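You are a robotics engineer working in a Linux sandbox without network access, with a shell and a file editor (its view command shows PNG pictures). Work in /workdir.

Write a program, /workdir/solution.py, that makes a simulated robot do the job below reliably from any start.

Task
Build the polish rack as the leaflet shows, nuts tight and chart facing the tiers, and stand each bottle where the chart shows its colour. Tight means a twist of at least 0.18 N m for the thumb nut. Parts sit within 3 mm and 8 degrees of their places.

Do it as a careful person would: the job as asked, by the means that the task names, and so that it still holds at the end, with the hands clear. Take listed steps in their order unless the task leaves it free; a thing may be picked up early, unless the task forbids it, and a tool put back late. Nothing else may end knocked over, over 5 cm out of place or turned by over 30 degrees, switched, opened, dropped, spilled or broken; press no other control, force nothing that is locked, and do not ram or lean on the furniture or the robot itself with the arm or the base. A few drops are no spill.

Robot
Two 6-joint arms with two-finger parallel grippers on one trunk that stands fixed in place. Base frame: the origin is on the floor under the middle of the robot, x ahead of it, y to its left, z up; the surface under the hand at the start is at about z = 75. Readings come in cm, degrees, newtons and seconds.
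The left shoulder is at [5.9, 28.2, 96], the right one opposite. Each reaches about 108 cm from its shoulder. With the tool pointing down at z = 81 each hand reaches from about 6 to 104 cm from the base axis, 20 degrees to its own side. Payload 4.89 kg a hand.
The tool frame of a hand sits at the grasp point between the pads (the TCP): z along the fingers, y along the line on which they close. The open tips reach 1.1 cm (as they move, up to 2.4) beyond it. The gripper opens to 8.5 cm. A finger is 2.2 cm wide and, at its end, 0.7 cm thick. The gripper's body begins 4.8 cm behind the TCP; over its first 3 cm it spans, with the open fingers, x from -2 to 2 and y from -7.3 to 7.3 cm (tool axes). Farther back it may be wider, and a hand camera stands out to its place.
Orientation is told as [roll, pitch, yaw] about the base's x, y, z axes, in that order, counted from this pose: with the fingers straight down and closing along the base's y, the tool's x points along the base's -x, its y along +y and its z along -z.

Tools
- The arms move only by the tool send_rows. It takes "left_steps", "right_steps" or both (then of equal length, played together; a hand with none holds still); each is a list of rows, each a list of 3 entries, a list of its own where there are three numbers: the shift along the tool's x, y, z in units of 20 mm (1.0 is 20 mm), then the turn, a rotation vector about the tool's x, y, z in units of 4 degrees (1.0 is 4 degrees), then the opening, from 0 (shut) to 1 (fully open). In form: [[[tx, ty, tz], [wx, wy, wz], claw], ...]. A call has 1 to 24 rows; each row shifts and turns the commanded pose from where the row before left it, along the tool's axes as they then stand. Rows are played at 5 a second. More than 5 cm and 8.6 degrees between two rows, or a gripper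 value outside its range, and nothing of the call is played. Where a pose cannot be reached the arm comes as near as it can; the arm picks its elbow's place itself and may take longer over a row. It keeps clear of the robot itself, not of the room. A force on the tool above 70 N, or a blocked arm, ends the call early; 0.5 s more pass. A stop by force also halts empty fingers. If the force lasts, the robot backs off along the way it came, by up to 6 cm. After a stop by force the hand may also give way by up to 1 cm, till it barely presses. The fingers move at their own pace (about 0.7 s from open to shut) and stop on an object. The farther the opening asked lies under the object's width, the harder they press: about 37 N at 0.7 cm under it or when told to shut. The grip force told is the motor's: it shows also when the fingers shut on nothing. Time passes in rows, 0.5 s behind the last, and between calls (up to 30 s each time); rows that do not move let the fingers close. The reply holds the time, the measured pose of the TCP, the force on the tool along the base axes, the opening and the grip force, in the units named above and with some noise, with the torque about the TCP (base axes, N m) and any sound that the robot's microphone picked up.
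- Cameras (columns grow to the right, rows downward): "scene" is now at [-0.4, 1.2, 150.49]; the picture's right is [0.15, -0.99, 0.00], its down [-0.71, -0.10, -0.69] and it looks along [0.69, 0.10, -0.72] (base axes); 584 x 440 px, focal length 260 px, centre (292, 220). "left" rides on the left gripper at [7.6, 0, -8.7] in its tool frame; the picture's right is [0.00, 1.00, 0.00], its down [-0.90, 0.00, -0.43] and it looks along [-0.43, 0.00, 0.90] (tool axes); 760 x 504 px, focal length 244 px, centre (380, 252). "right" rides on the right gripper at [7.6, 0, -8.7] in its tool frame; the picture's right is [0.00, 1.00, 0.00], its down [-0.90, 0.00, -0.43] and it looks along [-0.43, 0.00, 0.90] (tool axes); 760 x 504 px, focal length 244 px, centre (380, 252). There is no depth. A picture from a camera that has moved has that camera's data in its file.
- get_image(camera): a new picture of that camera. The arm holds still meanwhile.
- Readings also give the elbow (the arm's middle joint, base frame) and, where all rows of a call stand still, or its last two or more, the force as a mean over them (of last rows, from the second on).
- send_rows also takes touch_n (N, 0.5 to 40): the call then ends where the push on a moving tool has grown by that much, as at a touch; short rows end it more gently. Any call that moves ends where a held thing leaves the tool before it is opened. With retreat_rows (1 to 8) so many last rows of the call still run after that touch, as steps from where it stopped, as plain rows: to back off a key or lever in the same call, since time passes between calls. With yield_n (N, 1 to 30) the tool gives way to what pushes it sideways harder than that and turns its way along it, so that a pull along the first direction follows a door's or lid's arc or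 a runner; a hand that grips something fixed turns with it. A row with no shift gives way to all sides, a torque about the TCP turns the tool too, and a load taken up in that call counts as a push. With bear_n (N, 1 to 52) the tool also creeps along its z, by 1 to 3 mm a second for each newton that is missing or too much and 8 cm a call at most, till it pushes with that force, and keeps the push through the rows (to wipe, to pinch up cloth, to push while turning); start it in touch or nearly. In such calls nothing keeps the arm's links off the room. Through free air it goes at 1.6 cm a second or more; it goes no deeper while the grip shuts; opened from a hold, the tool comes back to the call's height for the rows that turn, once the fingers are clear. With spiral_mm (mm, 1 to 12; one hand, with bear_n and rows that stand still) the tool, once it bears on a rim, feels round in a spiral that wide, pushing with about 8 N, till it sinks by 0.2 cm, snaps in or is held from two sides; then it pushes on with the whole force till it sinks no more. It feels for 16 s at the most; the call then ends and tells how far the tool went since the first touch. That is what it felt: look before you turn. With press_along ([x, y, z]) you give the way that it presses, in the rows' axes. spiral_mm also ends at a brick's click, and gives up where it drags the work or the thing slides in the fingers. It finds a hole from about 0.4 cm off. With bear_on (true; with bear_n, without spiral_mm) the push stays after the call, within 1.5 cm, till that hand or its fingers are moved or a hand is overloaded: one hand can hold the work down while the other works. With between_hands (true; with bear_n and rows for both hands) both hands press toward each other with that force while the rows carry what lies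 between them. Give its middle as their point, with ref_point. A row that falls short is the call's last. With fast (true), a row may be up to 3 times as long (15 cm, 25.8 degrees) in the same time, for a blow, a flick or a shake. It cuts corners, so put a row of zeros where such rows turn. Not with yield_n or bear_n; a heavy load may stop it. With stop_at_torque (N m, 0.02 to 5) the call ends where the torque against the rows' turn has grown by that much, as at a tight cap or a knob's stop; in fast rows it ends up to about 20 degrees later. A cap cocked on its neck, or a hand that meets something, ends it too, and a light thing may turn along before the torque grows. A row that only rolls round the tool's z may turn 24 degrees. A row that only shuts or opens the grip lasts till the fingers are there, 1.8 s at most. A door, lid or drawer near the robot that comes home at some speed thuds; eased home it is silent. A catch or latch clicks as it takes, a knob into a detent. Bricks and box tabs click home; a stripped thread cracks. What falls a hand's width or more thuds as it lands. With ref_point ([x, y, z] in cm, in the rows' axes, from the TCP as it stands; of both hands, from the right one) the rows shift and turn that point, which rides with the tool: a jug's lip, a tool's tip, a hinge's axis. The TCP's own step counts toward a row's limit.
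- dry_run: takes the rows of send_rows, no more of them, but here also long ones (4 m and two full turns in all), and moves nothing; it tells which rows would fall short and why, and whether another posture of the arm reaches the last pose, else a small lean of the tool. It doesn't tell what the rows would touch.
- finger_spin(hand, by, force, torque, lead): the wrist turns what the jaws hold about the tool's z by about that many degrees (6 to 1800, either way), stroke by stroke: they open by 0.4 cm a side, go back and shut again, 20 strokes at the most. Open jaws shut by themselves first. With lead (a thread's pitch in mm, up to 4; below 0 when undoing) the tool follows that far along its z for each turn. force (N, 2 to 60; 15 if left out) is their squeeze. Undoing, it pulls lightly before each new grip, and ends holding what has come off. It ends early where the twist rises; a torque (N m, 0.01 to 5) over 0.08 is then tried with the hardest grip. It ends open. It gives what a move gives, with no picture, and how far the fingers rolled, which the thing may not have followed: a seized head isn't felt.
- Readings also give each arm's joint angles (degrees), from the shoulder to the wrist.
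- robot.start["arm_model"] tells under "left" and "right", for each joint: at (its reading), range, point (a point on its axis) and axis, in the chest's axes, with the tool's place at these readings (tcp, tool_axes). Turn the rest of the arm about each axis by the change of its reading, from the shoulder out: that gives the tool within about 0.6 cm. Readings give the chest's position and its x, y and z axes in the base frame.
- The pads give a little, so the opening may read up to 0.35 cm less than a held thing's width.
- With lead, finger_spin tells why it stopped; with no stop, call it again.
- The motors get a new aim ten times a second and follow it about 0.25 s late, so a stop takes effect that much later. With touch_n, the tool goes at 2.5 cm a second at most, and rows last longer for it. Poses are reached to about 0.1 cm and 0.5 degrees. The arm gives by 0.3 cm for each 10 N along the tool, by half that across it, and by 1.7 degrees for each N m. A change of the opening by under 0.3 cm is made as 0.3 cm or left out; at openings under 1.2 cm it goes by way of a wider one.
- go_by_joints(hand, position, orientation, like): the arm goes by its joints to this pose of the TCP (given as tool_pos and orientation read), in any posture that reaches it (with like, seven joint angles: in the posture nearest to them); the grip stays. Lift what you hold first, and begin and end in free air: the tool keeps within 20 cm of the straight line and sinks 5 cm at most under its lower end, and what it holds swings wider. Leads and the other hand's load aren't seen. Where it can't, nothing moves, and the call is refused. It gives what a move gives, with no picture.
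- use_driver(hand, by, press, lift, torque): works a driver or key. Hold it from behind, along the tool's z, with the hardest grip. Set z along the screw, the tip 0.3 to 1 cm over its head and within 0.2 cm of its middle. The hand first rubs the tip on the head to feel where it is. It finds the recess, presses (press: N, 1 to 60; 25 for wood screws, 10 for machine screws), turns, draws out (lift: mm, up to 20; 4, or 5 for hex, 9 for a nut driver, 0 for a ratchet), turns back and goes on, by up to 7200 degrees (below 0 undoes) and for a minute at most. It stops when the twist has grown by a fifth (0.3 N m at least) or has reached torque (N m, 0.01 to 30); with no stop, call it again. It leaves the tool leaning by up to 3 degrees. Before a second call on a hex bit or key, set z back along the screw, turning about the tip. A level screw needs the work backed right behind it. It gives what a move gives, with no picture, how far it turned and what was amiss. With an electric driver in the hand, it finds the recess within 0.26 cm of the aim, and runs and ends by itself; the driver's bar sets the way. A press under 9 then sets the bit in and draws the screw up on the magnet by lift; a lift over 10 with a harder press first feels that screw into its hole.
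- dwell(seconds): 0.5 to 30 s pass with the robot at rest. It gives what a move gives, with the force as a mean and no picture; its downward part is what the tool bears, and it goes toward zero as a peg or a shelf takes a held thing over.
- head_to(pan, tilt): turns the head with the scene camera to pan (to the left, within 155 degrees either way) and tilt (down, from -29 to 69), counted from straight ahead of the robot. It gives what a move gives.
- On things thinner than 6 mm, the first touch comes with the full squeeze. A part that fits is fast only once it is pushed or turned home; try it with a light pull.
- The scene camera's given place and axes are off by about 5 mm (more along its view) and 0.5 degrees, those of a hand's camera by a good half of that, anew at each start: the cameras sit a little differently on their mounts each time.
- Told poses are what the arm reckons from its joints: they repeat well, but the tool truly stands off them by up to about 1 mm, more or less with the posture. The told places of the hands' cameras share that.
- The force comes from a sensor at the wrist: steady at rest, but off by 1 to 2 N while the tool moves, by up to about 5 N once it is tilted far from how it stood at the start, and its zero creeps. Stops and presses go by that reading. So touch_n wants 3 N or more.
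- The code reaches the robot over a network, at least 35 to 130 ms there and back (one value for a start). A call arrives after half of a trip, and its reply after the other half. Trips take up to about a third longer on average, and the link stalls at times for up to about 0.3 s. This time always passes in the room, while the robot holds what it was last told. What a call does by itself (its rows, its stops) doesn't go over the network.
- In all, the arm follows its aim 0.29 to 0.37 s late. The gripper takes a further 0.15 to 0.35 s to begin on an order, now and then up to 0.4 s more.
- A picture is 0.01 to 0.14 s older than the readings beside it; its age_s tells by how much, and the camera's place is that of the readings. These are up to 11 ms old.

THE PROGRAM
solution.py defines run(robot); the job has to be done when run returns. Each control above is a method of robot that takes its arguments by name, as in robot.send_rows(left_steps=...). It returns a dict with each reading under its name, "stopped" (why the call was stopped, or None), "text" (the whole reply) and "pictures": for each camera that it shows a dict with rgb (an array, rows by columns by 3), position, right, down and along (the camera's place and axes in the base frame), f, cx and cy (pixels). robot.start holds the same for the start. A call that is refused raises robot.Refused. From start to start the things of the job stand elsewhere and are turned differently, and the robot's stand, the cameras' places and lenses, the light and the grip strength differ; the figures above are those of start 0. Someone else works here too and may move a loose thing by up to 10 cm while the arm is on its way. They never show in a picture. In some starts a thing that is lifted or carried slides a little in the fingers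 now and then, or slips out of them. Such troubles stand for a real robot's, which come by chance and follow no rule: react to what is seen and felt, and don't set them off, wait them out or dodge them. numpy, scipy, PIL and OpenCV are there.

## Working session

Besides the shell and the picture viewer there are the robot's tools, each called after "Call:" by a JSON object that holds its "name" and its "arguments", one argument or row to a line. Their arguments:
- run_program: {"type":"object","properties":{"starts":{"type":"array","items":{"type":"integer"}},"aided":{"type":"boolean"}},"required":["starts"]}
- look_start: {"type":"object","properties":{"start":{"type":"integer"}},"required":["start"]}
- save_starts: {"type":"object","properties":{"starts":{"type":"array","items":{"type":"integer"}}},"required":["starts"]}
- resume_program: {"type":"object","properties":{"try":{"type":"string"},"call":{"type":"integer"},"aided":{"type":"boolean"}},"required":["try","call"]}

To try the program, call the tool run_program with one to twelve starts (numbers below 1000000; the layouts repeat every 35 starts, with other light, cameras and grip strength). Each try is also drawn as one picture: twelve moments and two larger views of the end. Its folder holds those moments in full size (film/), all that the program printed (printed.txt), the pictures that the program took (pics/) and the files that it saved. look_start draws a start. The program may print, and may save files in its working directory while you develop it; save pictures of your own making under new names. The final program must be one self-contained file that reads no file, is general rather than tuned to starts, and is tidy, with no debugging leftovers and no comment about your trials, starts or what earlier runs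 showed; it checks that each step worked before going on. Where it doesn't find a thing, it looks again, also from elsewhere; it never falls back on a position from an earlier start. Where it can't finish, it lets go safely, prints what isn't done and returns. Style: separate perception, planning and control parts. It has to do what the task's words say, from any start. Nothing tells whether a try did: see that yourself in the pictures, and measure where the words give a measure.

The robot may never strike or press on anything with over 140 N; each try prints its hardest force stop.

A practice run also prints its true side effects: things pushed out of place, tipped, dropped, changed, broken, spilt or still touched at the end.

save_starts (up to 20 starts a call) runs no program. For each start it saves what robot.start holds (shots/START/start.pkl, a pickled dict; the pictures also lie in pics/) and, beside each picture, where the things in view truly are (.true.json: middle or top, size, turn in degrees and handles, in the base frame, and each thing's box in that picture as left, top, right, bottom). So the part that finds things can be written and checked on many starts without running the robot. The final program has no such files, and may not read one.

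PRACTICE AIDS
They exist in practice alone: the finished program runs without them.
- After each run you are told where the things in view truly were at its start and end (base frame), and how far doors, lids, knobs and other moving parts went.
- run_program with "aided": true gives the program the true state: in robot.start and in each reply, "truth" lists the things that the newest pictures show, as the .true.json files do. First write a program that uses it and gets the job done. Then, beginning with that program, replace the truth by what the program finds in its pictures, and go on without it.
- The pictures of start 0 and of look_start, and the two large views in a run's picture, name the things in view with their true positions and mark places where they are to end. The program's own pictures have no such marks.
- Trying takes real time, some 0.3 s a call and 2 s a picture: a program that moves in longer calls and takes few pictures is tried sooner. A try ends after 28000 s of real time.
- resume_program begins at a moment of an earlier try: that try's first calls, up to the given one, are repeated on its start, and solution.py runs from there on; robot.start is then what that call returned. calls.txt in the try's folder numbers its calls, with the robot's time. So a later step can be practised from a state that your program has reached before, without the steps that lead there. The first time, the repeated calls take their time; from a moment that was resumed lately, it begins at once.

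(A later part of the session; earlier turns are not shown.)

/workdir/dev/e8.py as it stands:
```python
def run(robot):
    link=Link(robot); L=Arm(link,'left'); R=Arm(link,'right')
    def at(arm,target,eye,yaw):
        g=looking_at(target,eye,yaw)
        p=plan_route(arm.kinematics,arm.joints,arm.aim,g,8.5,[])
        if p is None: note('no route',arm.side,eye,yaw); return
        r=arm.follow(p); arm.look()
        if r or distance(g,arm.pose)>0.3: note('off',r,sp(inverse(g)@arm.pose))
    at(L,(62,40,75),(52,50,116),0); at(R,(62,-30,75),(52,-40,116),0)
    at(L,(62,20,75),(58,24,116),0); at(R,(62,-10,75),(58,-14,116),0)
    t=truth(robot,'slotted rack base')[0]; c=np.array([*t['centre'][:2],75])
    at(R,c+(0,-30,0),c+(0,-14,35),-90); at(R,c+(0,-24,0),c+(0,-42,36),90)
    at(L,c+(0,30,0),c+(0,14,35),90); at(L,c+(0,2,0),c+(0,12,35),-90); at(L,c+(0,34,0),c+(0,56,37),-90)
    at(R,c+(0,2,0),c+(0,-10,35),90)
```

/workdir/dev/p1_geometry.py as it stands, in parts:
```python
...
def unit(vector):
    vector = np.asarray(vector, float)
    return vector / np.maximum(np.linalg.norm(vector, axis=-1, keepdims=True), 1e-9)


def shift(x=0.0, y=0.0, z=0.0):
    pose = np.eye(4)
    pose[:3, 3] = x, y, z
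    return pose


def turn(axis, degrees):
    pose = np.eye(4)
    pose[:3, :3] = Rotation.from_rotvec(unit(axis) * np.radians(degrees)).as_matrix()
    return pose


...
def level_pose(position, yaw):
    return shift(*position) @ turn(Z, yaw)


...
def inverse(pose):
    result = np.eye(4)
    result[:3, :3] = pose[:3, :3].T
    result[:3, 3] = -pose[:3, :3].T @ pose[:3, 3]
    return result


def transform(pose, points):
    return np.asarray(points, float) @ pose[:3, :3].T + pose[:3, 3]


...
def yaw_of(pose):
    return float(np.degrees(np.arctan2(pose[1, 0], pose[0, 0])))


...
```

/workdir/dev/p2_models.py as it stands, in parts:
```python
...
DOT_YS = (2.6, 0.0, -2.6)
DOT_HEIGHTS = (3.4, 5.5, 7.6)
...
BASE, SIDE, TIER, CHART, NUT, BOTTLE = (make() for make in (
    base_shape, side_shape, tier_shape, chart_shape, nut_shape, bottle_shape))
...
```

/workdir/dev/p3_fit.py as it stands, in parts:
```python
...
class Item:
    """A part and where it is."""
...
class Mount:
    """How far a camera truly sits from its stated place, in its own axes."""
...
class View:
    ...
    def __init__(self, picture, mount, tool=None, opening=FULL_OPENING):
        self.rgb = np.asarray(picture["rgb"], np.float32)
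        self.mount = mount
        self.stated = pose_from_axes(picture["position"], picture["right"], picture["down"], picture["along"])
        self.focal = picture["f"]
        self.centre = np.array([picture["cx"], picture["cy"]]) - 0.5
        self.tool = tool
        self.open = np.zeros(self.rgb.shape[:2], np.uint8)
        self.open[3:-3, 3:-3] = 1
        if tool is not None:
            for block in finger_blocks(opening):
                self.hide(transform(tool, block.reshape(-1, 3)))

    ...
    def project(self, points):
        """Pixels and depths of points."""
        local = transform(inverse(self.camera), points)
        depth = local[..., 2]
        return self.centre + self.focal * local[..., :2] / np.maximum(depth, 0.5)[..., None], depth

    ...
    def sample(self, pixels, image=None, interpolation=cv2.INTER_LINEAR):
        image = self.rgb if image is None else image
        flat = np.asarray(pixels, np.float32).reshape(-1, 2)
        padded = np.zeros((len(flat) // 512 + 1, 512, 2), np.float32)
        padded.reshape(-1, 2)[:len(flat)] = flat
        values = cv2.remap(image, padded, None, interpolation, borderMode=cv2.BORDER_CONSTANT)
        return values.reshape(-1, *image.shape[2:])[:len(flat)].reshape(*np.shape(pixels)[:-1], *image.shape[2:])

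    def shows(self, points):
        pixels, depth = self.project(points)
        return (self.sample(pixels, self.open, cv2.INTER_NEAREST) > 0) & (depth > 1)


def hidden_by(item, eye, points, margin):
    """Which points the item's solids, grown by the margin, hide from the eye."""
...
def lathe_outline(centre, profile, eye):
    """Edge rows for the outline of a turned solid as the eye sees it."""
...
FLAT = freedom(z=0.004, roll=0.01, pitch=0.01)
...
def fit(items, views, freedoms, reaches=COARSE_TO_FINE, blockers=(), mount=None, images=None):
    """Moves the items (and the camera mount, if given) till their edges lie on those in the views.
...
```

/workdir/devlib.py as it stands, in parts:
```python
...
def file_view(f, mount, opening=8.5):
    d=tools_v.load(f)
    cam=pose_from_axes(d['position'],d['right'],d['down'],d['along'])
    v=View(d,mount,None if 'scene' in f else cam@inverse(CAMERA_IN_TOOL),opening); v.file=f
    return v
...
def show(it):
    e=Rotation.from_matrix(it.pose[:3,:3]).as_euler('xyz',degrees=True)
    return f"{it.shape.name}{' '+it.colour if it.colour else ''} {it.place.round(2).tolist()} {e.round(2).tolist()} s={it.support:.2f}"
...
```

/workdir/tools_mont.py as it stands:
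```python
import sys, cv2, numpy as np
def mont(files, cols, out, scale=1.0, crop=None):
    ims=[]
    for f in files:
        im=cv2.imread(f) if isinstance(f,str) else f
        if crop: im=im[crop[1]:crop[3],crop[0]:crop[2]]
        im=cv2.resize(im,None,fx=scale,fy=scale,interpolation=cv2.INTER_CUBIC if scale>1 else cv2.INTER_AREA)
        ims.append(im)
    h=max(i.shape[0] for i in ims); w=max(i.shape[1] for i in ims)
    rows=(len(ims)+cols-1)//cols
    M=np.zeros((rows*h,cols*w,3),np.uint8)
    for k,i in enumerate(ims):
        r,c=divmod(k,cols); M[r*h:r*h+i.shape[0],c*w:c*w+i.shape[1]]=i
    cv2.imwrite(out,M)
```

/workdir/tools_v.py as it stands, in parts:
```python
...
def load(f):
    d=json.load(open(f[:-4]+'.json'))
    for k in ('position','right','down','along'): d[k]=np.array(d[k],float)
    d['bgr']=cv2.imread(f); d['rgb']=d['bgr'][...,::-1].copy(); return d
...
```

View /workdir/tmp/a.png

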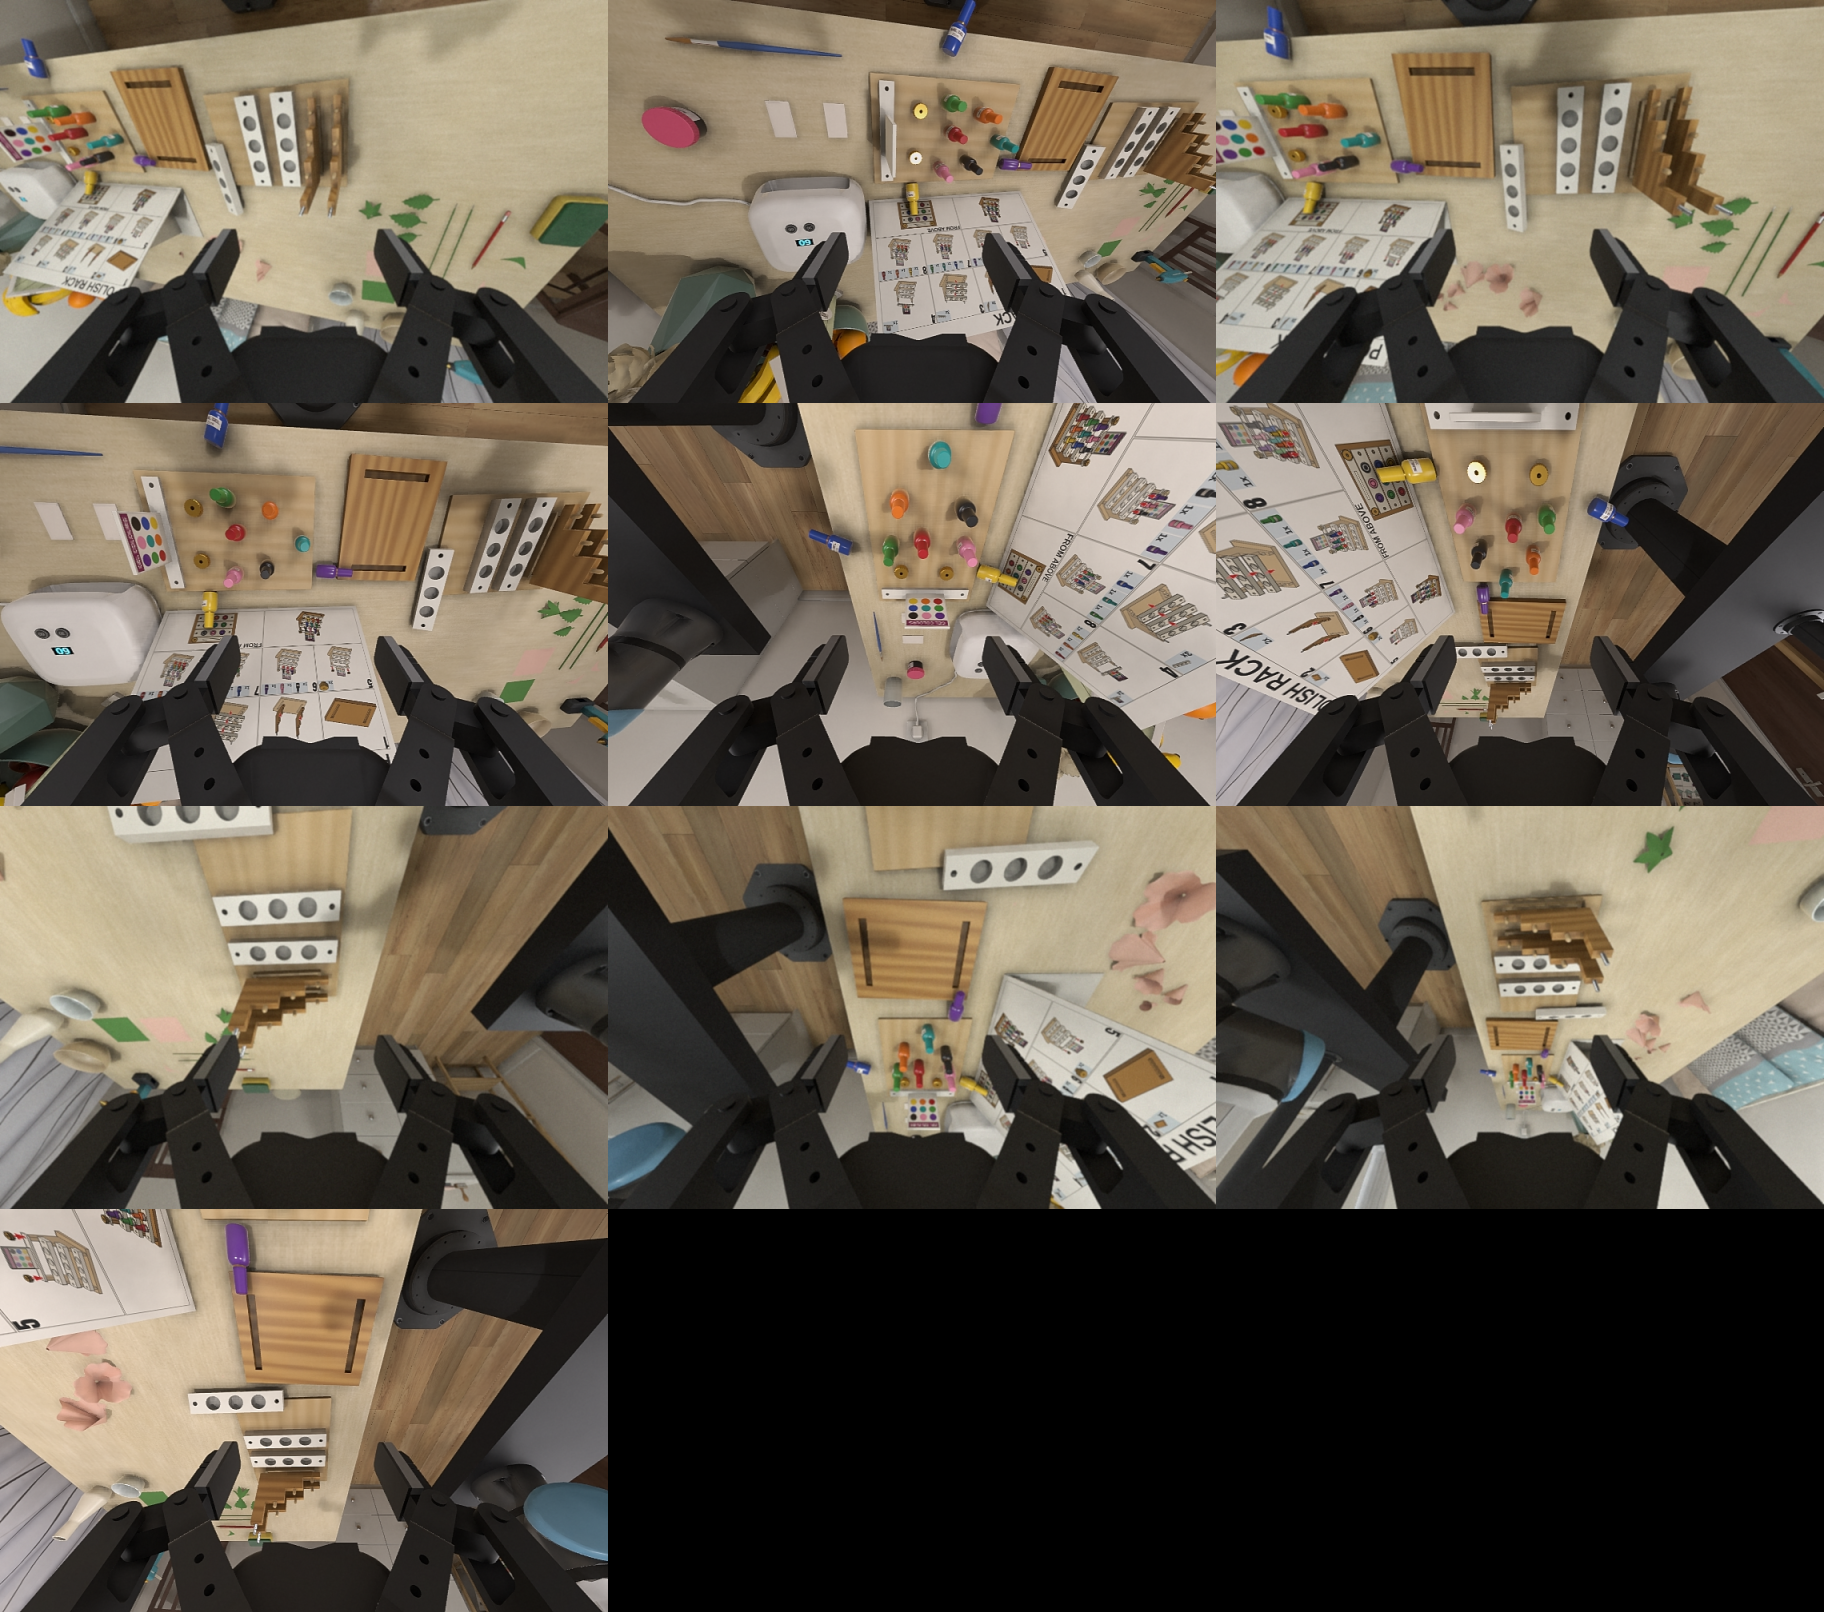

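```bash
cd /workdir
python3 -c "
import json,pickle
d=json.load(open('shots/1/pics/000_scene.true.json'))
print(type(d)); 
for t in (d if isinstance(d,list) else d['things']): print(t)
" | cut -c1-260; ls shots/1/pics
```

```text
<class 'dict'>
{'name': 'slotted rack base', 'centre': [58.9, 5.9, 75.8], 'size': [22.0, 17.6, 1.6], 'yaw': -2.0, 'tilt': 0, 'foot_top_z': [75.0, 76.6], 'box': [260, 192, 322, 253]}
{'name': 'stepped side', 'centre': [62.4, 46.9, 84.4], 'size': [1.2, 16.4, 16.3], 'yaw': -87.0, 'tilt': 0, 'foot_top_z': [76.3, 92.6], 'box': [160, 149, 179, 218]}
{'name': 'stepped side', 'centre': [62.6, 42.5, 84.4], 'size': [1.2, 16.4, 16.3], 'yaw': -87.0, 'tilt': 0, 'foot_top_z': [76.3, 92.6], 'box': [174, 149, 193, 219]}
{'name': 'bottle tier', 'centre': [62.9, 36.6, 76.9], 'size': [19.0, 4.2, 2.0], 'yaw': 2.0, 'tilt': 0, 'foot_top_z': [75.9, 77.9], 'box': [188, 180, 216, 226]}
{'name': 'bottle tier', 'centre': [63.2, 29.3, 76.9], 'size': [19.0, 4.2, 2.0], 'yaw': 3.0, 'tilt': 0, 'foot_top_z': [75.9, 77.9], 'box': [211, 180, 236, 227]}
{'name': 'bottle tier', 'centre': [72.7, 18.7, 76.8], 'size': [19.0, 4.2, 2.0], 'yaw': -177.0, 'tilt': 25, 'foot_top_z': [75.0, 78.6], 'box': [250, 163, 270, 209]}
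{'name': 'gel polish bottle', 'centre': [60.3, -22.5, 79.5], 'size': [2.8, 2.8, 7.2], 'yaw': -18.0, 'tilt': 0, 'foot_top_z': [75.9, 83.1], 'box': [378, 207, 390, 227]}
{'name': 'gel polish bottle', 'centre': [56.7, -16.5, 79.5], 'size': [2.8, 2.8, 7.2], 'yaw': -44.0, 'tilt': 0, 'foot_top_z': [75.9, 83.1], 'box': [359, 214, 371, 234]}
{'name': 'gel polish bottle', 'centre': [75.3, -29.9, 78.1], 'size': [2.8, 2.8, 7.2], 'yaw': -42.0, 'tilt': 55, 'foot_top_z': [74.5, 81.7], 'box': [396, 176, 406, 198]}
{'name': 'gel polish bottle', 'centre': [54.9, -23.9, 79.5], 'size': [2.8, 2.8, 7.2], 'yaw': -74.0, 'tilt': 0, 'foot_top_z': [75.9, 83.1], 'box': [384, 221, 397, 241]}
{'name': 'gel polish bottle', 'centre': [62.1, -10.9, 79.5], 'size': [2.8, 2.8, 7.2], 'yaw': -91.0, 'tilt': 0, 'foot_top_z': [75.9, 83.1], 'box': [341, 200, 351, 219]}
{'name': 'gel polish bottle', 'centre': [43.9, -23.6, 76.3], 'size': [2.8, 2.8, 7.2], 'yaw': 68.0, 'tilt': 92, 'foot_top_z': [74.3, 78.2], 'box': [385, 255, 400, 280]}
{'name': 'gel polish bottle', 'centre': [67.8, -4.1, 77.2], 'size': [2.8, 2.8, 7.2], 'yaw': 176.0, 'tilt': 75, 'foot_top_z': [74.7, 79.8], 'box': [315, 194, 337, 206]}
{'name': 'gel polish bottle', 'centre': [68.1, -23.9, 79.5], 'size': [2.8, 2.8, 7.2], 'yaw': -74.0, 'tilt': 0, 'foot_top_z': [75.9, 83.1], 'box': [380, 189, 392, 208]}
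{'name': 'gel polish bottle', 'centre': [66.7, -17.6, 79.5], 'size': [2.8, 2.8, 7.2], 'yaw': 60.0, 'tilt': 0, 'foot_top_z': [75.9, 83.1], 'box': [361, 191, 372, 210]}
{'name': 'colour chart', 'centre': [61.5, -35.7, 81.1], 'size': [19.0, 2.6, 10.5], 'yaw': 180.0, 'tilt': 0, 'foot_top_z': [75.9, 86.4], 'box': [415, 191, 440, 249]}
000_left.json
000_left.png
000_left.true.json
000_right.json
000_right.png
000_right.true.json
000_scene.json
000_scene.png
000_scene.true.json
```

```bash
cd /workdir && python3 -c "
import glob,cv2
from tools_mont import mont
fs=[sorted(glob.glob(d+'/pics/*right.png'))[2] for d in sorted(glob.glob('runs/012*'))]
mont(fs,3,'tmp/a.png',1.0,crop=(100,0,700,330))
"
```

```text
(no output)
```

View /workdir/tmp/a.png

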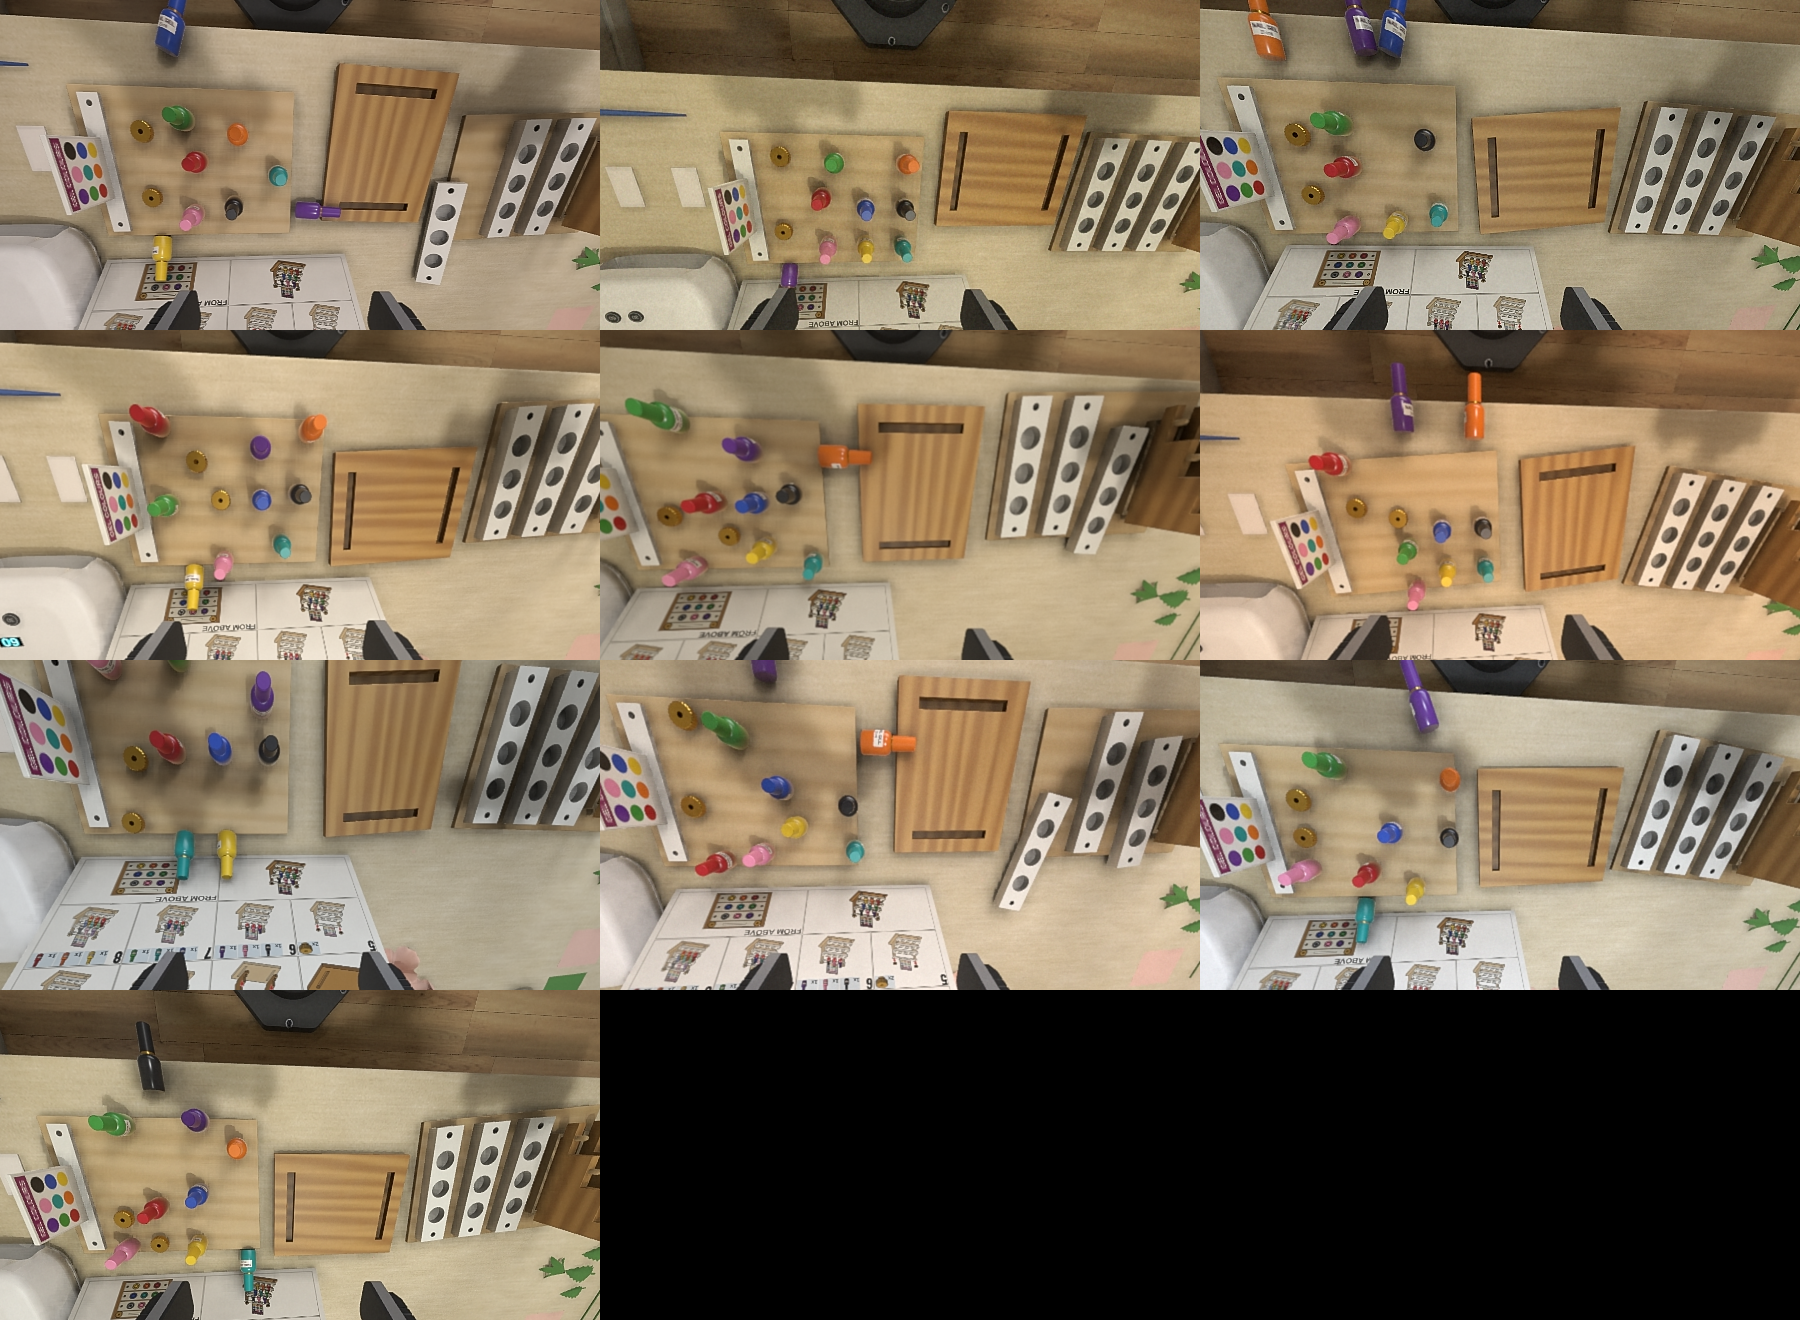

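```bash
cd /workdir && cat > dev/p4_find.py <<'EOF'
# =============================================================================
# Perception: finding the parts
# =============================================================================

class Area:
    """A grid of places on the table; rows run along x and columns along y."""

    def __init__(self, centre, half_x, half_y, step=0.25):
        self.centre, self.half, self.step = np.array(centre[:2], float), np.array([half_x, half_y], float), step
        self.xs, self.ys = (middle + step * np.arange(-int(half / step), int(half / step) + 1)
                            for middle, half in zip(self.centre, self.half))

    def points(self, z):
        return np.stack(np.broadcast_arrays(self.xs[:, None], self.ys[None, :], z), axis=-1).astype(np.float32)

    def grown(self, margin):
        return Area(self.centre, *(self.half + margin), self.step)


def edge_field(views, area, z):
    """How strongly the views agree on an edge at each place of a level plane.

    The layers are the brightness slope (2), the direction of level edges as a
    double angle (2), and the evidence of an upright edge (1).
    """
    points = area.points(z)
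    total, weight = np.zeros((*points.shape[:2], 5), np.float32), np.full(points.shape[:2], 0.5, np.float32)
    for view in views:
        pixels, depth = view.project(points)
        flat = cv2.GaussianBlur(view.sample(pixels, view.log_rgb), None, 0.8)
        along_x, along_y = (cv2.Sobel(flat, -1, *order, scale=1 / 8) for order in ((0, 1), (1, 0)))
        xx, yy, xy = ((first * second).mean(axis=2) for first, second in
                      ((along_x, along_x), (along_y, along_y), (along_x, along_y)))
        energy = xx + yy + 0.02 ** 2
        cosine, sine = (xx - yy) / energy, 2 * xy / energy
        offset = points - view.eye.astype(np.float32)
        squared = (offset ** 2).sum(axis=2)
        upright = -((offset[..., 0] ** 2 - offset[..., 1] ** 2) * cosine + 2 * offset[..., 0] * offset[..., 1] * sine)
        layers = [along_x.mean(axis=2) / np.sqrt(energy), along_y.mean(axis=2) / np.sqrt(energy), cosine, sine,
                  upright / (squared - 0.97 * offset[..., 2] ** 2)]
        shown = cv2.erode(view.sample(pixels, view.open, cv2.INTER_NEAREST), np.ones((5, 5))) * (depth > 3)
        sharpness = shown * np.minimum(view.focal * np.abs(offset[..., 2]) / squared / 5, 1) ** 2
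        total += np.stack(layers, axis=-1) * sharpness[..., None]
        weight += sharpness
    return cv2.GaussianBlur(total / weight[..., None], None, 1.0)


def edge_template(shape, rest):
    """The edges of a resting part that show from above: places, normals in the plane, and their kind."""
    item, eye = Item(shape, rest), 1000 * Z + 0.1 * X
    own_eye = transform(inverse(rest), eye)
    edges = np.concatenate([shape.edges, *(lathe_outline(*lathe, own_eye) for lathe in shape.lathes)])
    points, vectors = transform(rest, edges[:, 0]), edges[:, 1:6] @ rest[:3, :3].T
    upright = np.abs(vectors[:, 0, 2]) > 0.95
    on_top = (vectors[:, 2, 2] > 0.9) | (vectors[:, 4, 2] > 0.9) | ~vectors[:, 2].any(axis=1)
    level = (np.abs(vectors[:, 0, 2]) < 0.2) & on_top & ~hidden_by(item, eye, points + 0.1 * Z, -0.03)
    upright &= np.abs(points[:, 2] % 1.5 - 0.75) < 0.2
    points[upright, 2] = points[upright, 2] // 1.5 * 1.5 + 0.75
    normals = unit(np.cross(Z, vectors[:, 0]))
    normals *= np.where((normals * vectors[:, 1]).sum(axis=1) < 0, -1, 1)[:, None]
    signed = (edges[:, 6, 0] > 0) & (vectors[:, 2, 2] > 0.9)
    keep = level | upright
    return points[keep], normals[keep], signed[keep], upright[keep]


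def likely_poses(shape, rest, views, area, count, yaws):
    """The places and turns of a resting part at which most of its edges meet edges in the views."""
    points, normals, signed, upright = edge_template(shape, rest)
    reach = int(np.linalg.norm(points[:, :2], axis=1).max() / area.step) + 2
    wide = area.grown(reach * area.step + 1e-6)
    levels = np.round(points[:, 2] / 0.3) * 0.3
    fields = {z: [np.ascontiguousarray(layer) for layer in np.moveaxis(edge_field(views, wide, z), -1, 0)]
              for z in set(levels)}
    rows, columns = len(area.xs), len(area.ys)
    best, best_yaw = np.full((rows, columns), -1e9, np.float32), np.zeros((rows, columns))
    for yaw in yaws:
        cells = np.round(transform(turn(Z, yaw), points)[:, :2] / area.step).astype(int) + reach
        angles = np.arctan2(normals[:, 1], normals[:, 0]) + np.radians(yaw)
        factors = np.column_stack([signed * np.cos(angles), signed * np.sin(angles),
                                   ~signed * np.cos(2 * angles), ~signed * np.sin(2 * angles), np.zeros(len(angles))])
        factors[upright] = 0, 0, 0, 0, 2
        score = np.zeros((rows, columns), np.float32)
        for (row, column), z, weights in zip(cells, levels, factors):
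            for layer in np.flatnonzero(np.abs(weights) > 0.1):
                cv2.scaleAdd(fields[z][layer][row:row + rows, column:column + columns], weights[layer], score, score)
        best_yaw[score > best] = yaw
        best = np.maximum(best, score)
    peaks = np.argwhere(best == ndimage.maximum_filter(best, size=int(2.5 / area.step)))
    peaks = sorted(peaks, key=lambda peak: -best[tuple(peak)])[:count]
    return [(best[row, column] / len(points), level_pose((area.xs[row], area.ys[column], 0), best_yaw[row, column]) @ rest)
            for row, column in peaks]
EOF
python3 - <<'EOF'
import re
s=open('/workdir/dev/p3_fit.py').read()
s=s.replace("""        self.mount = mount
        self.stated""","""        self.log_rgb = np.log(self.rgb + 12)
        self.mount = mount
        self.stated""")
open('/workdir/dev/p3_fit.py','w').write(s)
EOF
cat >> devlib.py <<'EOF'

def truth_of(n):
    T={}
    for c in ('scene','left','right'):
        d=json.load(open(f'/workdir/shots/{n%35}/pics/000_{c}.true.json'))
        for t in (d if isinstance(d,list) else d['things']): T[(t['name'],tuple(t['centre']))]=t
    return list(T.values())
def survey_views(n,pat='/workdir/runs/012_start%d/pics/*.png'):
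    M={'left':Mount(),'right':Mount()}
    V=[]
    for f in sorted(glob.glob(pat%n)):
        if 'scene' in f: continue
        s='left' if 'left' in f else 'right'; v=file_view(f,M[s]); v.side=s; V.append(v)
    return V,M
SURV=[1,3,10,11,14,17,22,29,31,32]
EOF
cat > tmp/t1.py <<'EOF'
exec(open('/workdir/devlib.py').read())
for n in SURV:
    V,M=survey_views(n); T=truth_of(n)
    A=Area((62,6),26,56)
    out=[]
    for name,shape,rest,yaws,k in [('slotted rack base',BASE,shift(z=76.6),np.arange(0,180,3),1),('bottle tier',TIER,shift(z=75.9),np.arange(0,180,3),3),('stepped side',SIDE,shift(z=77.5),np.arange(0,360,4),2),('colour chart',CHART,shift(z=75.9),np.arange(0,180,3),1),('nut',NUT,shift(z=75.9),[0],2)]:
        t=time.time(); C=likely_poses(shape,rest,V,A,k+3,yaws); dt=time.time()-t
        tr=[np.array(x['centre'][:2]) for x in T if x['name']==name]
        out.append(f"{shape.name}({dt:.0f}s) "+' '.join(f"{s:.2f}"+('*' if any(np.linalg.norm(p[:2,3]-c)<1 for c in tr) else '')+(f"{p[:2,3].round().astype(int).tolist()}" if name=='nut' else '') for s,p in C))
    print(n,' | '.join(out),flush=True)
EOF
python3 tmp/t1.py
```

```text
1 base(1s) 0.65* 0.39 0.29 0.28 | tier(1s) 0.63* 0.59* 0.45* 0.41 0.41 0.40 | side(3s) 0.47* 0.45 0.41* 0.30 0.30 | chart(3s) 0.46* 0.38 0.38 0.37 | nut(0s) 0.49[66, -30] 0.48[56, -29] 0.33[78, 19] 0.32[68, 30] 0.31[64, 18]
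3 base(1s) 0.68* 0.33 0.33 0.29 | tier(1s) 0.73* 0.70* 0.61* 0.48 0.46 0.44 | side(3s) 0.41* 0.40* 0.36 0.35 0.33 | chart(2s) 0.53* 0.37 0.36 0.33 | nut(0s) 0.46[58, -36] 0.45[48, -35] 0.34[50, 32] 0.33[58, 17] 0.33[74, 14]
10 base(1s) 0.63* 0.46 0.34 0.32 | tier(1s) 0.59* 0.58* 0.56* 0.39 0.39 0.39 | side(3s) 0.47 0.45 0.44 0.42* 0.39 | chart(3s) 0.46* 0.35 0.33 0.29 | nut(0s) 0.41[60, -25] 0.38[71, -26] 0.29[74, -30] 0.29[73, 27] 0.29[57, 42]
11 base(1s) 0.62* 0.35 0.29 0.28 | tier(1s) 0.52* 0.52* 0.47* 0.35 0.34 0.34 | side(3s) 0.39* 0.37 0.36* 0.34 0.32 | chart(3s) 0.42* 0.23 0.22 0.21 | nut(0s) 0.39[57, -35] 0.37[65, -35] 0.31[68, 25] 0.30[58, 25] 0.30[59, 33]
14 base(1s) 0.63* 0.33 0.32 0.30 | tier(1s) 0.56* 0.54* 0.52* 0.38 0.36 0.36 | side(4s) 0.36 0.33 0.33 0.32 0.32 | chart(3s) 0.42* 0.36 0.36 0.35 | nut(0s) 0.41[56, -22] 0.38[62, -19] 0.30[54, 26] 0.29[63, 34] 0.29[58, 34]
17 base(1s) 0.60* 0.28 0.27 0.26 | tier(1s) 0.54* 0.49* 0.48* 0.36 0.35 0.34 | side(3s) 0.39 0.34 0.34* 0.34 0.33 | chart(3s) 0.52* 0.30 0.27 0.27 | nut(0s) 0.42[64, -40] 0.41[67, -33] 0.34[70, -46] 0.33[53, -46] 0.27[76, -37]
22 base(1s) 0.66* 0.31 0.29 0.29 | tier(1s) 0.69* 0.69* 0.67* 0.46 0.45 0.44 | side(4s) 0.50* 0.45* 0.43 0.42 0.41 | chart(3s) 0.40* 0.25 0.24 0.24 | nut(0s) 0.46[64, -22] 0.45[63, -28] 0.34[60, 31] 0.33[61, 38] 0.33[59, 23]
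29 base(1s) 0.58* 0.33 0.30 0.29 | tier(1s) 0.57* 0.56* 0.56* 0.42 0.40 0.39 | side(4s) 0.41 0.37 0.36 0.36 0.33 | chart(3s) 0.43* 0.28 0.26 0.26 | nut(0s) 0.42[60, -31] 0.42[53, -29] 0.29[59, 23] 0.27[59, 30] 0.27[42, 30]
31 base(1s) 0.60* 0.37 0.33 0.32 | tier(1s) 0.64* 0.64* 0.59* 0.42 0.42 0.42 | side(3s) 0.43 0.41* 0.40 0.39* 0.39 | chart(3s) 0.52* 0.34 0.33 0.33 | nut(0s) 0.43[58, -35] 0.40[62, -36] 0.31[66, 18] 0.30[67, 25] 0.28[51, 34]
32 base(1s) 0.68* 0.38 0.33 0.29 | tier(1s) 0.68* 0.66* 0.62* 0.45 0.44 0.43 | side(4s) 0.47 0.45* 0.42* 0.33 0.30 | chart(3s) 0.52* 0.31 0.30 0.29 | nut(0s) 0.48[70, -35] 0.46[75, -30] 0.33[57, 23] 0.33[74, 25] 0.32[66, 24]
```

```bash
cd /workdir && cat > tmp/t1.py <<'EOF'
exec(open('/workdir/devlib.py').read())
for n in [10,14,17,29]:
    V,M=survey_views(n); T=truth_of(n)
    A=Area((62,6),26,56)
    print(n,[(x['centre'][:2],x['yaw']+90) for x in T if x['name']=='stepped side'])
    C=likely_poses(SIDE,shift(z=77.5),V,A,8,np.arange(0,360,4))
    for s,p in C:
        it=Item(SIDE,p); t=time.time(); fit([it],[v for v in V if v.side=='left'],[FLAT],(4,3,2,2)); print('  ',round(s,2),p[:2,3],yaw_of(p),show(it),round(time.time()-t,1))
EOF
python3 tmp/t1.py
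```

```text
10 [([65.7, 51.7], -1.0), ([65.6, 47.2], -1.0)]
   0.47 [ 54.5  -44.75] 88.0 side [54.79, -45.48, 77.5] [0.0, 0.0, 91.68] s=0.55 0.0
   0.45 [ 54.25 -47.5 ] 88.0 side [54.82, -47.78, 77.5] [-0.0, 0.0, 91.63] s=0.55 0.0
   0.44 [ 54.  -49.5] 88.0 side [54.76, -48.71, 77.5] [-0.0, 0.0, 91.07] s=0.57 0.0
   0.42 [65.5  51.75] 0.0 side [65.49, 51.76, 77.5] [-0.0, -0.0, 1.41] s=0.47 0.1
   0.39 [65.5 48.5] -12.000000000000032 side [65.51, 48.49, 77.5] [0.0, 0.0, -12.03] s=0.36 0.1
   0.36 [53.5  6. ] -91.99999999999999 side [53.52, 6.02, 77.5] [0.0, -0.0, -92.32] s=0.35 0.1
   0.36 [53.5  4. ] -91.99999999999999 side [53.52, 4.04, 77.5] [0.0, -0.0, -92.15] s=0.33 0.1
   0.34 [52.25 12.75] -91.99999999999999 side [52.25, 12.77, 77.5] [0.0, -0.0, -91.11] s=0.30 0.1
14 [([57.1, 51.3], 3.0), ([57.3, 46.8], 3.0)]
   0.36 [ 48.   -45.75] 92.0 side [48.38, -45.76, 77.5] [0.0, -0.0, 100.5] s=0.25 0.0
   0.33 [ 48.5  -48.25] 92.0 side [48.27, -49.19, 77.5] [0.0, 0.0, 93.41] s=0.35 0.0
   0.33 [ 84.25 -37.25] 156.0 side [84.32, -37.27, 77.5] [0.0, -0.0, 156.0] s=0.28 0.1
   0.32 [54.5  2. ] -96.00000000000001 side [54.47, 1.83, 77.5] [0.0, 0.0, -95.7] s=0.34 0.1
   0.32 [54.75  5.5 ] -87.99999999999999 side [54.83, 5.61, 77.5] [0.0, -0.0, -87.9] s=0.38 0.1
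   0.31 [57.   47.25] 4.0 side [56.94, 47.29, 77.5] [-0.0, 0.0, 3.95] s=0.49 0.1
   0.3 [ 67.5  -43.25] 92.0 side [67.08, -43.11, 77.5] [0.0, 0.0, 89.37] s=0.30 0.0
   0.3 [56.75 51.75] 4.0 side [56.7, 51.81, 77.5] [-0.0, 0.0, 4.4] s=0.41 0.1
17 [([56.2, 36.4], 2.0), ([56.3, 31.9], 2.0)]
   0.39 [ 74.5 -49.5] 160.0 side [74.56, -49.49, 77.5] [0.0, 0.0, 159.98] s=0.38 0.1
   0.34 [ 50.   -49.75] -91.99999999999999 side [50.52, -48.9, 77.5] [-0.0, 0.0, -93.84] s=0.41 0.0
   0.34 [56.5 37. ] 4.0 side [56.45, 36.98, 77.5] [0.0, -0.0, 2.83] s=0.64 0.1
   0.34 [47.   26.25] 84.0 side [46.99, 26.23, 77.5] [0.0, 0.0, 84.3] s=0.31 0.1
   0.33 [ 47. -50.] -72.00000000000003 side [47.44, -51.9, 77.5] [-0.0, -0.0, -74.58] s=0.20 0.0
   0.33 [47.  21.5] 84.0 side [47.02, 21.51, 77.5] [0.0, -0.0, 84.11] s=0.30 0.1
   0.32 [ 66.5  -46.75] -19.999999999999993 side [66.54, -46.54, 77.5] [0.0, 0.0, -22.08] s=0.43 0.0
   0.32 [47.25 19.5 ] 84.0 side [47.25, 19.48, 77.5] [0.0, 0.0, 84.12] s=0.30 0.1
29 [([51.1, 47.9], -1.0), ([51.0, 43.4], -1.0)]
   0.41 [ 40.5  -49.25] 84.0 side [40.84, -49.36, 77.5] [0.0, -0.0, 87.52] s=0.44 0.0
   0.37 [ 67.75 -41.5 ] 172.0 side [67.81, -41.48, 77.5] [-0.0, -0.0, 172.11] s=0.40 0.1
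   0.36 [ 40.25 -43.75] -84.00000000000003 side [40.9, -42.93, 77.5] [0.0, -0.0, -84.65] s=0.51 0.0
   0.36 [ 71.75 -42.25] 168.0 side [71.71, -42.29, 77.5] [-0.0, -0.0, 168.53] s=0.36 0.1
   0.33 [ 58.75 -50.  ] -91.99999999999999 side [58.27, -49.83, 77.5] [-0.0, -0.0, -93.87] s=0.48 0.0
   0.33 [ 63.25 -39.75] -12.000000000000032 side [63.44, -39.79, 77.5] [0.0, 0.0, -11.84] s=0.34 0.0
   0.33 [60.25 35.  ] 96.00000000000001 side [60.19, 34.84, 77.5] [-0.0, 0.0, 95.26] s=0.39 0.1
   0.32 [51. 48.] 0.0 side [50.93, 48.03, 77.5] [0.0, 0.0, 0.23] s=0.53 0.1
```

```bash
cd /workdir && cat >> devlib.py <<'EOF'
CN='red orange yellow green teal blue purple pink black'.split()
def true_bottles(n):
    for c in ('scene','right','left'):
        d=json.load(open(f'/workdir/shots/{n%35}/pics/000_{c}.true.json'))
        b=[t for t in (d if isinstance(d,list) else d['things']) if 'polish bottle' in t['name']]
        if len(b)==9: return dict(zip(CN,b))
    return None
EOF
cat > tmp/t2.py <<'EOF'
exec(open('/workdir/devlib.py').read())
print([n for n in range(35) if true_bottles(n) is None])
S={}
def chroma(c): 
    l=np.log(c+12); return np.stack([l[...,0]-l[...,1],l[...,2]-l[...,1],l.max(-1)],-1)
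W=[]
for n in range(35):
    V,M=survey_views(n) if n in SURV else survey_views(n,'/workdir/shots/%d/pics/*.png'); T=truth_of(n); B=true_bottles(n)
    for side in ('left','right'):
        vs=[v for v in V if v.side==side]
        def samp(P):
            P=np.array(P,float); return np.concatenate([v.sample(v.project(P)[0])[v.shows(P)&(np.linalg.norm(P-v.eye,axis=1)<55)] for v in vs])
        base=[t for t in T if 'base' in t['name']][0]['centre']
        g=Area(base,15,40,1).points(75.5).reshape(-1,3)
        tab=np.median(chroma(samp(g)),0)
        P=[transform(level_pose((*t['centre'][:2],77.9),t['yaw']+90),[(x,y,0) for x in(-1,0,1) for y in(-7,7)]) for t in T if 'tier' in t['name']]
        w=samp(np.concatenate(P))
        if len(w)>5: W.append(np.r_[tab,np.median(chroma(w),0)-tab])
        def add(k,c):
            if len(c): S.setdefault(k,[]).append(chroma(c)-tab)
        add('white',w)
        add('base',samp([(base[0]+x,base[1]+y,76.6) for x in range(-5,6,2) for y in range(-5,6,2)]))
        for t in T:
            if 'side' in t['name']: add('side',samp(transform(level_pose((*t['centre'][:2],77.5),t['yaw']+90),[(6.9,0,z) for z in (8,9,10,11,12)]+[(3,0,6),(4,0,7)])))
        ch=[t for t in T if 'chart' in t['name']][0]
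        add('tray',samp([(ch['centre'][0]+x,ch['centre'][1]+y,75.9) for x in range(-8,9,2) for y in range(4,24,3)]))
        for k,t in (B or {}).items():
            if t['tilt']<5: add(k,samp([(*t['centre'][:2],z) for z in (79,79.5,81,81.5,82,82.5)]))
        cp=level_pose((*ch['centre'][:2],75.9),ch['yaw']+90)
        vs=[v for v in vs if v.eye[1]>ch['centre'][1]+15]
        if vs:
          for k,(z,y) in zip(CN,[(z,y) for z in DOT_HEIGHTS for y in DOT_YS]): add('dot '+k,samp(transform(cp,[(-.3,y,z)])))
W=np.array(W); np.set_printoptions(precision=2,suppress=True,linewidth=150)
print('table, white-table',W.mean(0),W.std(0),W.min(0),W.max(0))
for k in S:
    a=np.concatenate(S[k]); print(k,len(a),*np.percentile(a,[15,50,85],axis=0).T)
im=np.full((900,900,3),255,np.uint8)
cols=dict(red=(0,0,255),orange=(0,128,255),yellow=(0,220,220),green=(0,200,0),teal=(180,180,0),blue=(255,0,0),purple=(180,0,130),pink=(200,130,255),black=(0,0,0),white=(200,200,200),base=(60,110,160),side=(20,50,100),tray=(150,190,210))
for k in S:
    for u,v,l in np.concatenate(S[k]): cv2.circle(im,(int(400+u*250),int(450-v*250)),4 if 'dot' in k else 1,cols[k.replace('dot ','')],1)
cv2.line(im,(400,0),(400,900),(0,0,0));cv2.line(im,(0,450),(900,450),(0,0,0))
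cv2.imwrite('tmp/a.png',im)
EOF
python3 tmp/t2.py
```

```text
[]
table, white-table [ 0.11 -0.22  5.2  -0.09  0.16  0.21] [0.04 0.05 0.1  0.02 0.02 0.04] [ 0.03 -0.34  4.91 -0.11  0.13  0.12] [ 0.22 -0.14  5.47 -0.06  0.21  0.3 ]
white 1593 [-0.11 -0.08 -0.06] [0.13 0.15 0.18] [0.12 0.22 0.29]
base 3792 [0.1  0.13 0.16] [-0.24 -0.21 -0.16] [-0.04  0.03  0.09]
side 1002 [0.15 0.19 0.22] [-0.33 -0.28 -0.21] [-0.57 -0.31 -0.17]
tray 5789 [-0.01  0.01  0.06] [-0.08 -0.02  0.01] [-0.25 -0.02  0.09]
orange 458 [0.42 0.5  0.55] [-0.73 -0.58 -0.39] [-0.15  0.02  0.23]
yellow 528 [0.02 0.06 0.1 ] [-1.   -0.9  -0.64] [-0.09  0.07  0.25]
teal 539 [-1.04 -0.89 -0.66] [0.12 0.16 0.21] [-0.56 -0.33 -0.08]
blue 607 [-0.39 -0.31 -0.21] [0.69 0.79 0.85] [-0.54 -0.3  -0.  ]
purple 410 [0.21 0.3  0.39] [0.65 0.8  0.89] [-0.68 -0.48 -0.15]
black 704 [-0.11 -0.02  0.04] [0.05 0.12 0.24] [-1.27 -1.14 -0.75]
red 538 [0.63 0.85 1.  ] [0.08 0.17 0.27] [-0.27 -0.13  0.09]
green 558 [-0.65 -0.58 -0.48] [-0.49 -0.41 -0.26] [-0.53 -0.33 -0.09]
pink 521 [0.24 0.34 0.37] [0.34 0.37 0.4 ] [-0.04  0.11  0.27]
dot red 20 [0.34 0.88 0.98] [0.07 0.1  0.13] [-0.31 -0.22 -0.15]
dot orange 20 [0.25 0.47 0.49] [-0.65 -0.6  -0.07] [-0.11 -0.03  0.02]
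dot yellow 20 [0.03 0.05 0.07] [-0.96 -0.86 -0.29] [-0.04 -0.01  0.03]
dot green 20 [-0.67 -0.59 -0.37] [-0.55 -0.49 -0.21] [-0.44 -0.37 -0.31]
dot teal 20 [-1.01 -0.91 -0.5 ] [0.15 0.16 0.17] [-0.46 -0.39 -0.33]
dot blue 20 [-0.36 -0.31 -0.19] [0.64 0.82 0.87] [-0.42 -0.36 -0.24]
dot purple 20 [0.2  0.36 0.44] [0.62 0.9  1.01] [-0.57 -0.48 -0.34]
dot pink 20 [0.25 0.34 0.35] [0.32 0.38 0.39] [0.02 0.07 0.12]
dot black 20 [-0.02 -0.    0.01] [0.03 0.07 0.08] [-1.32 -1.16 -1.01]
```

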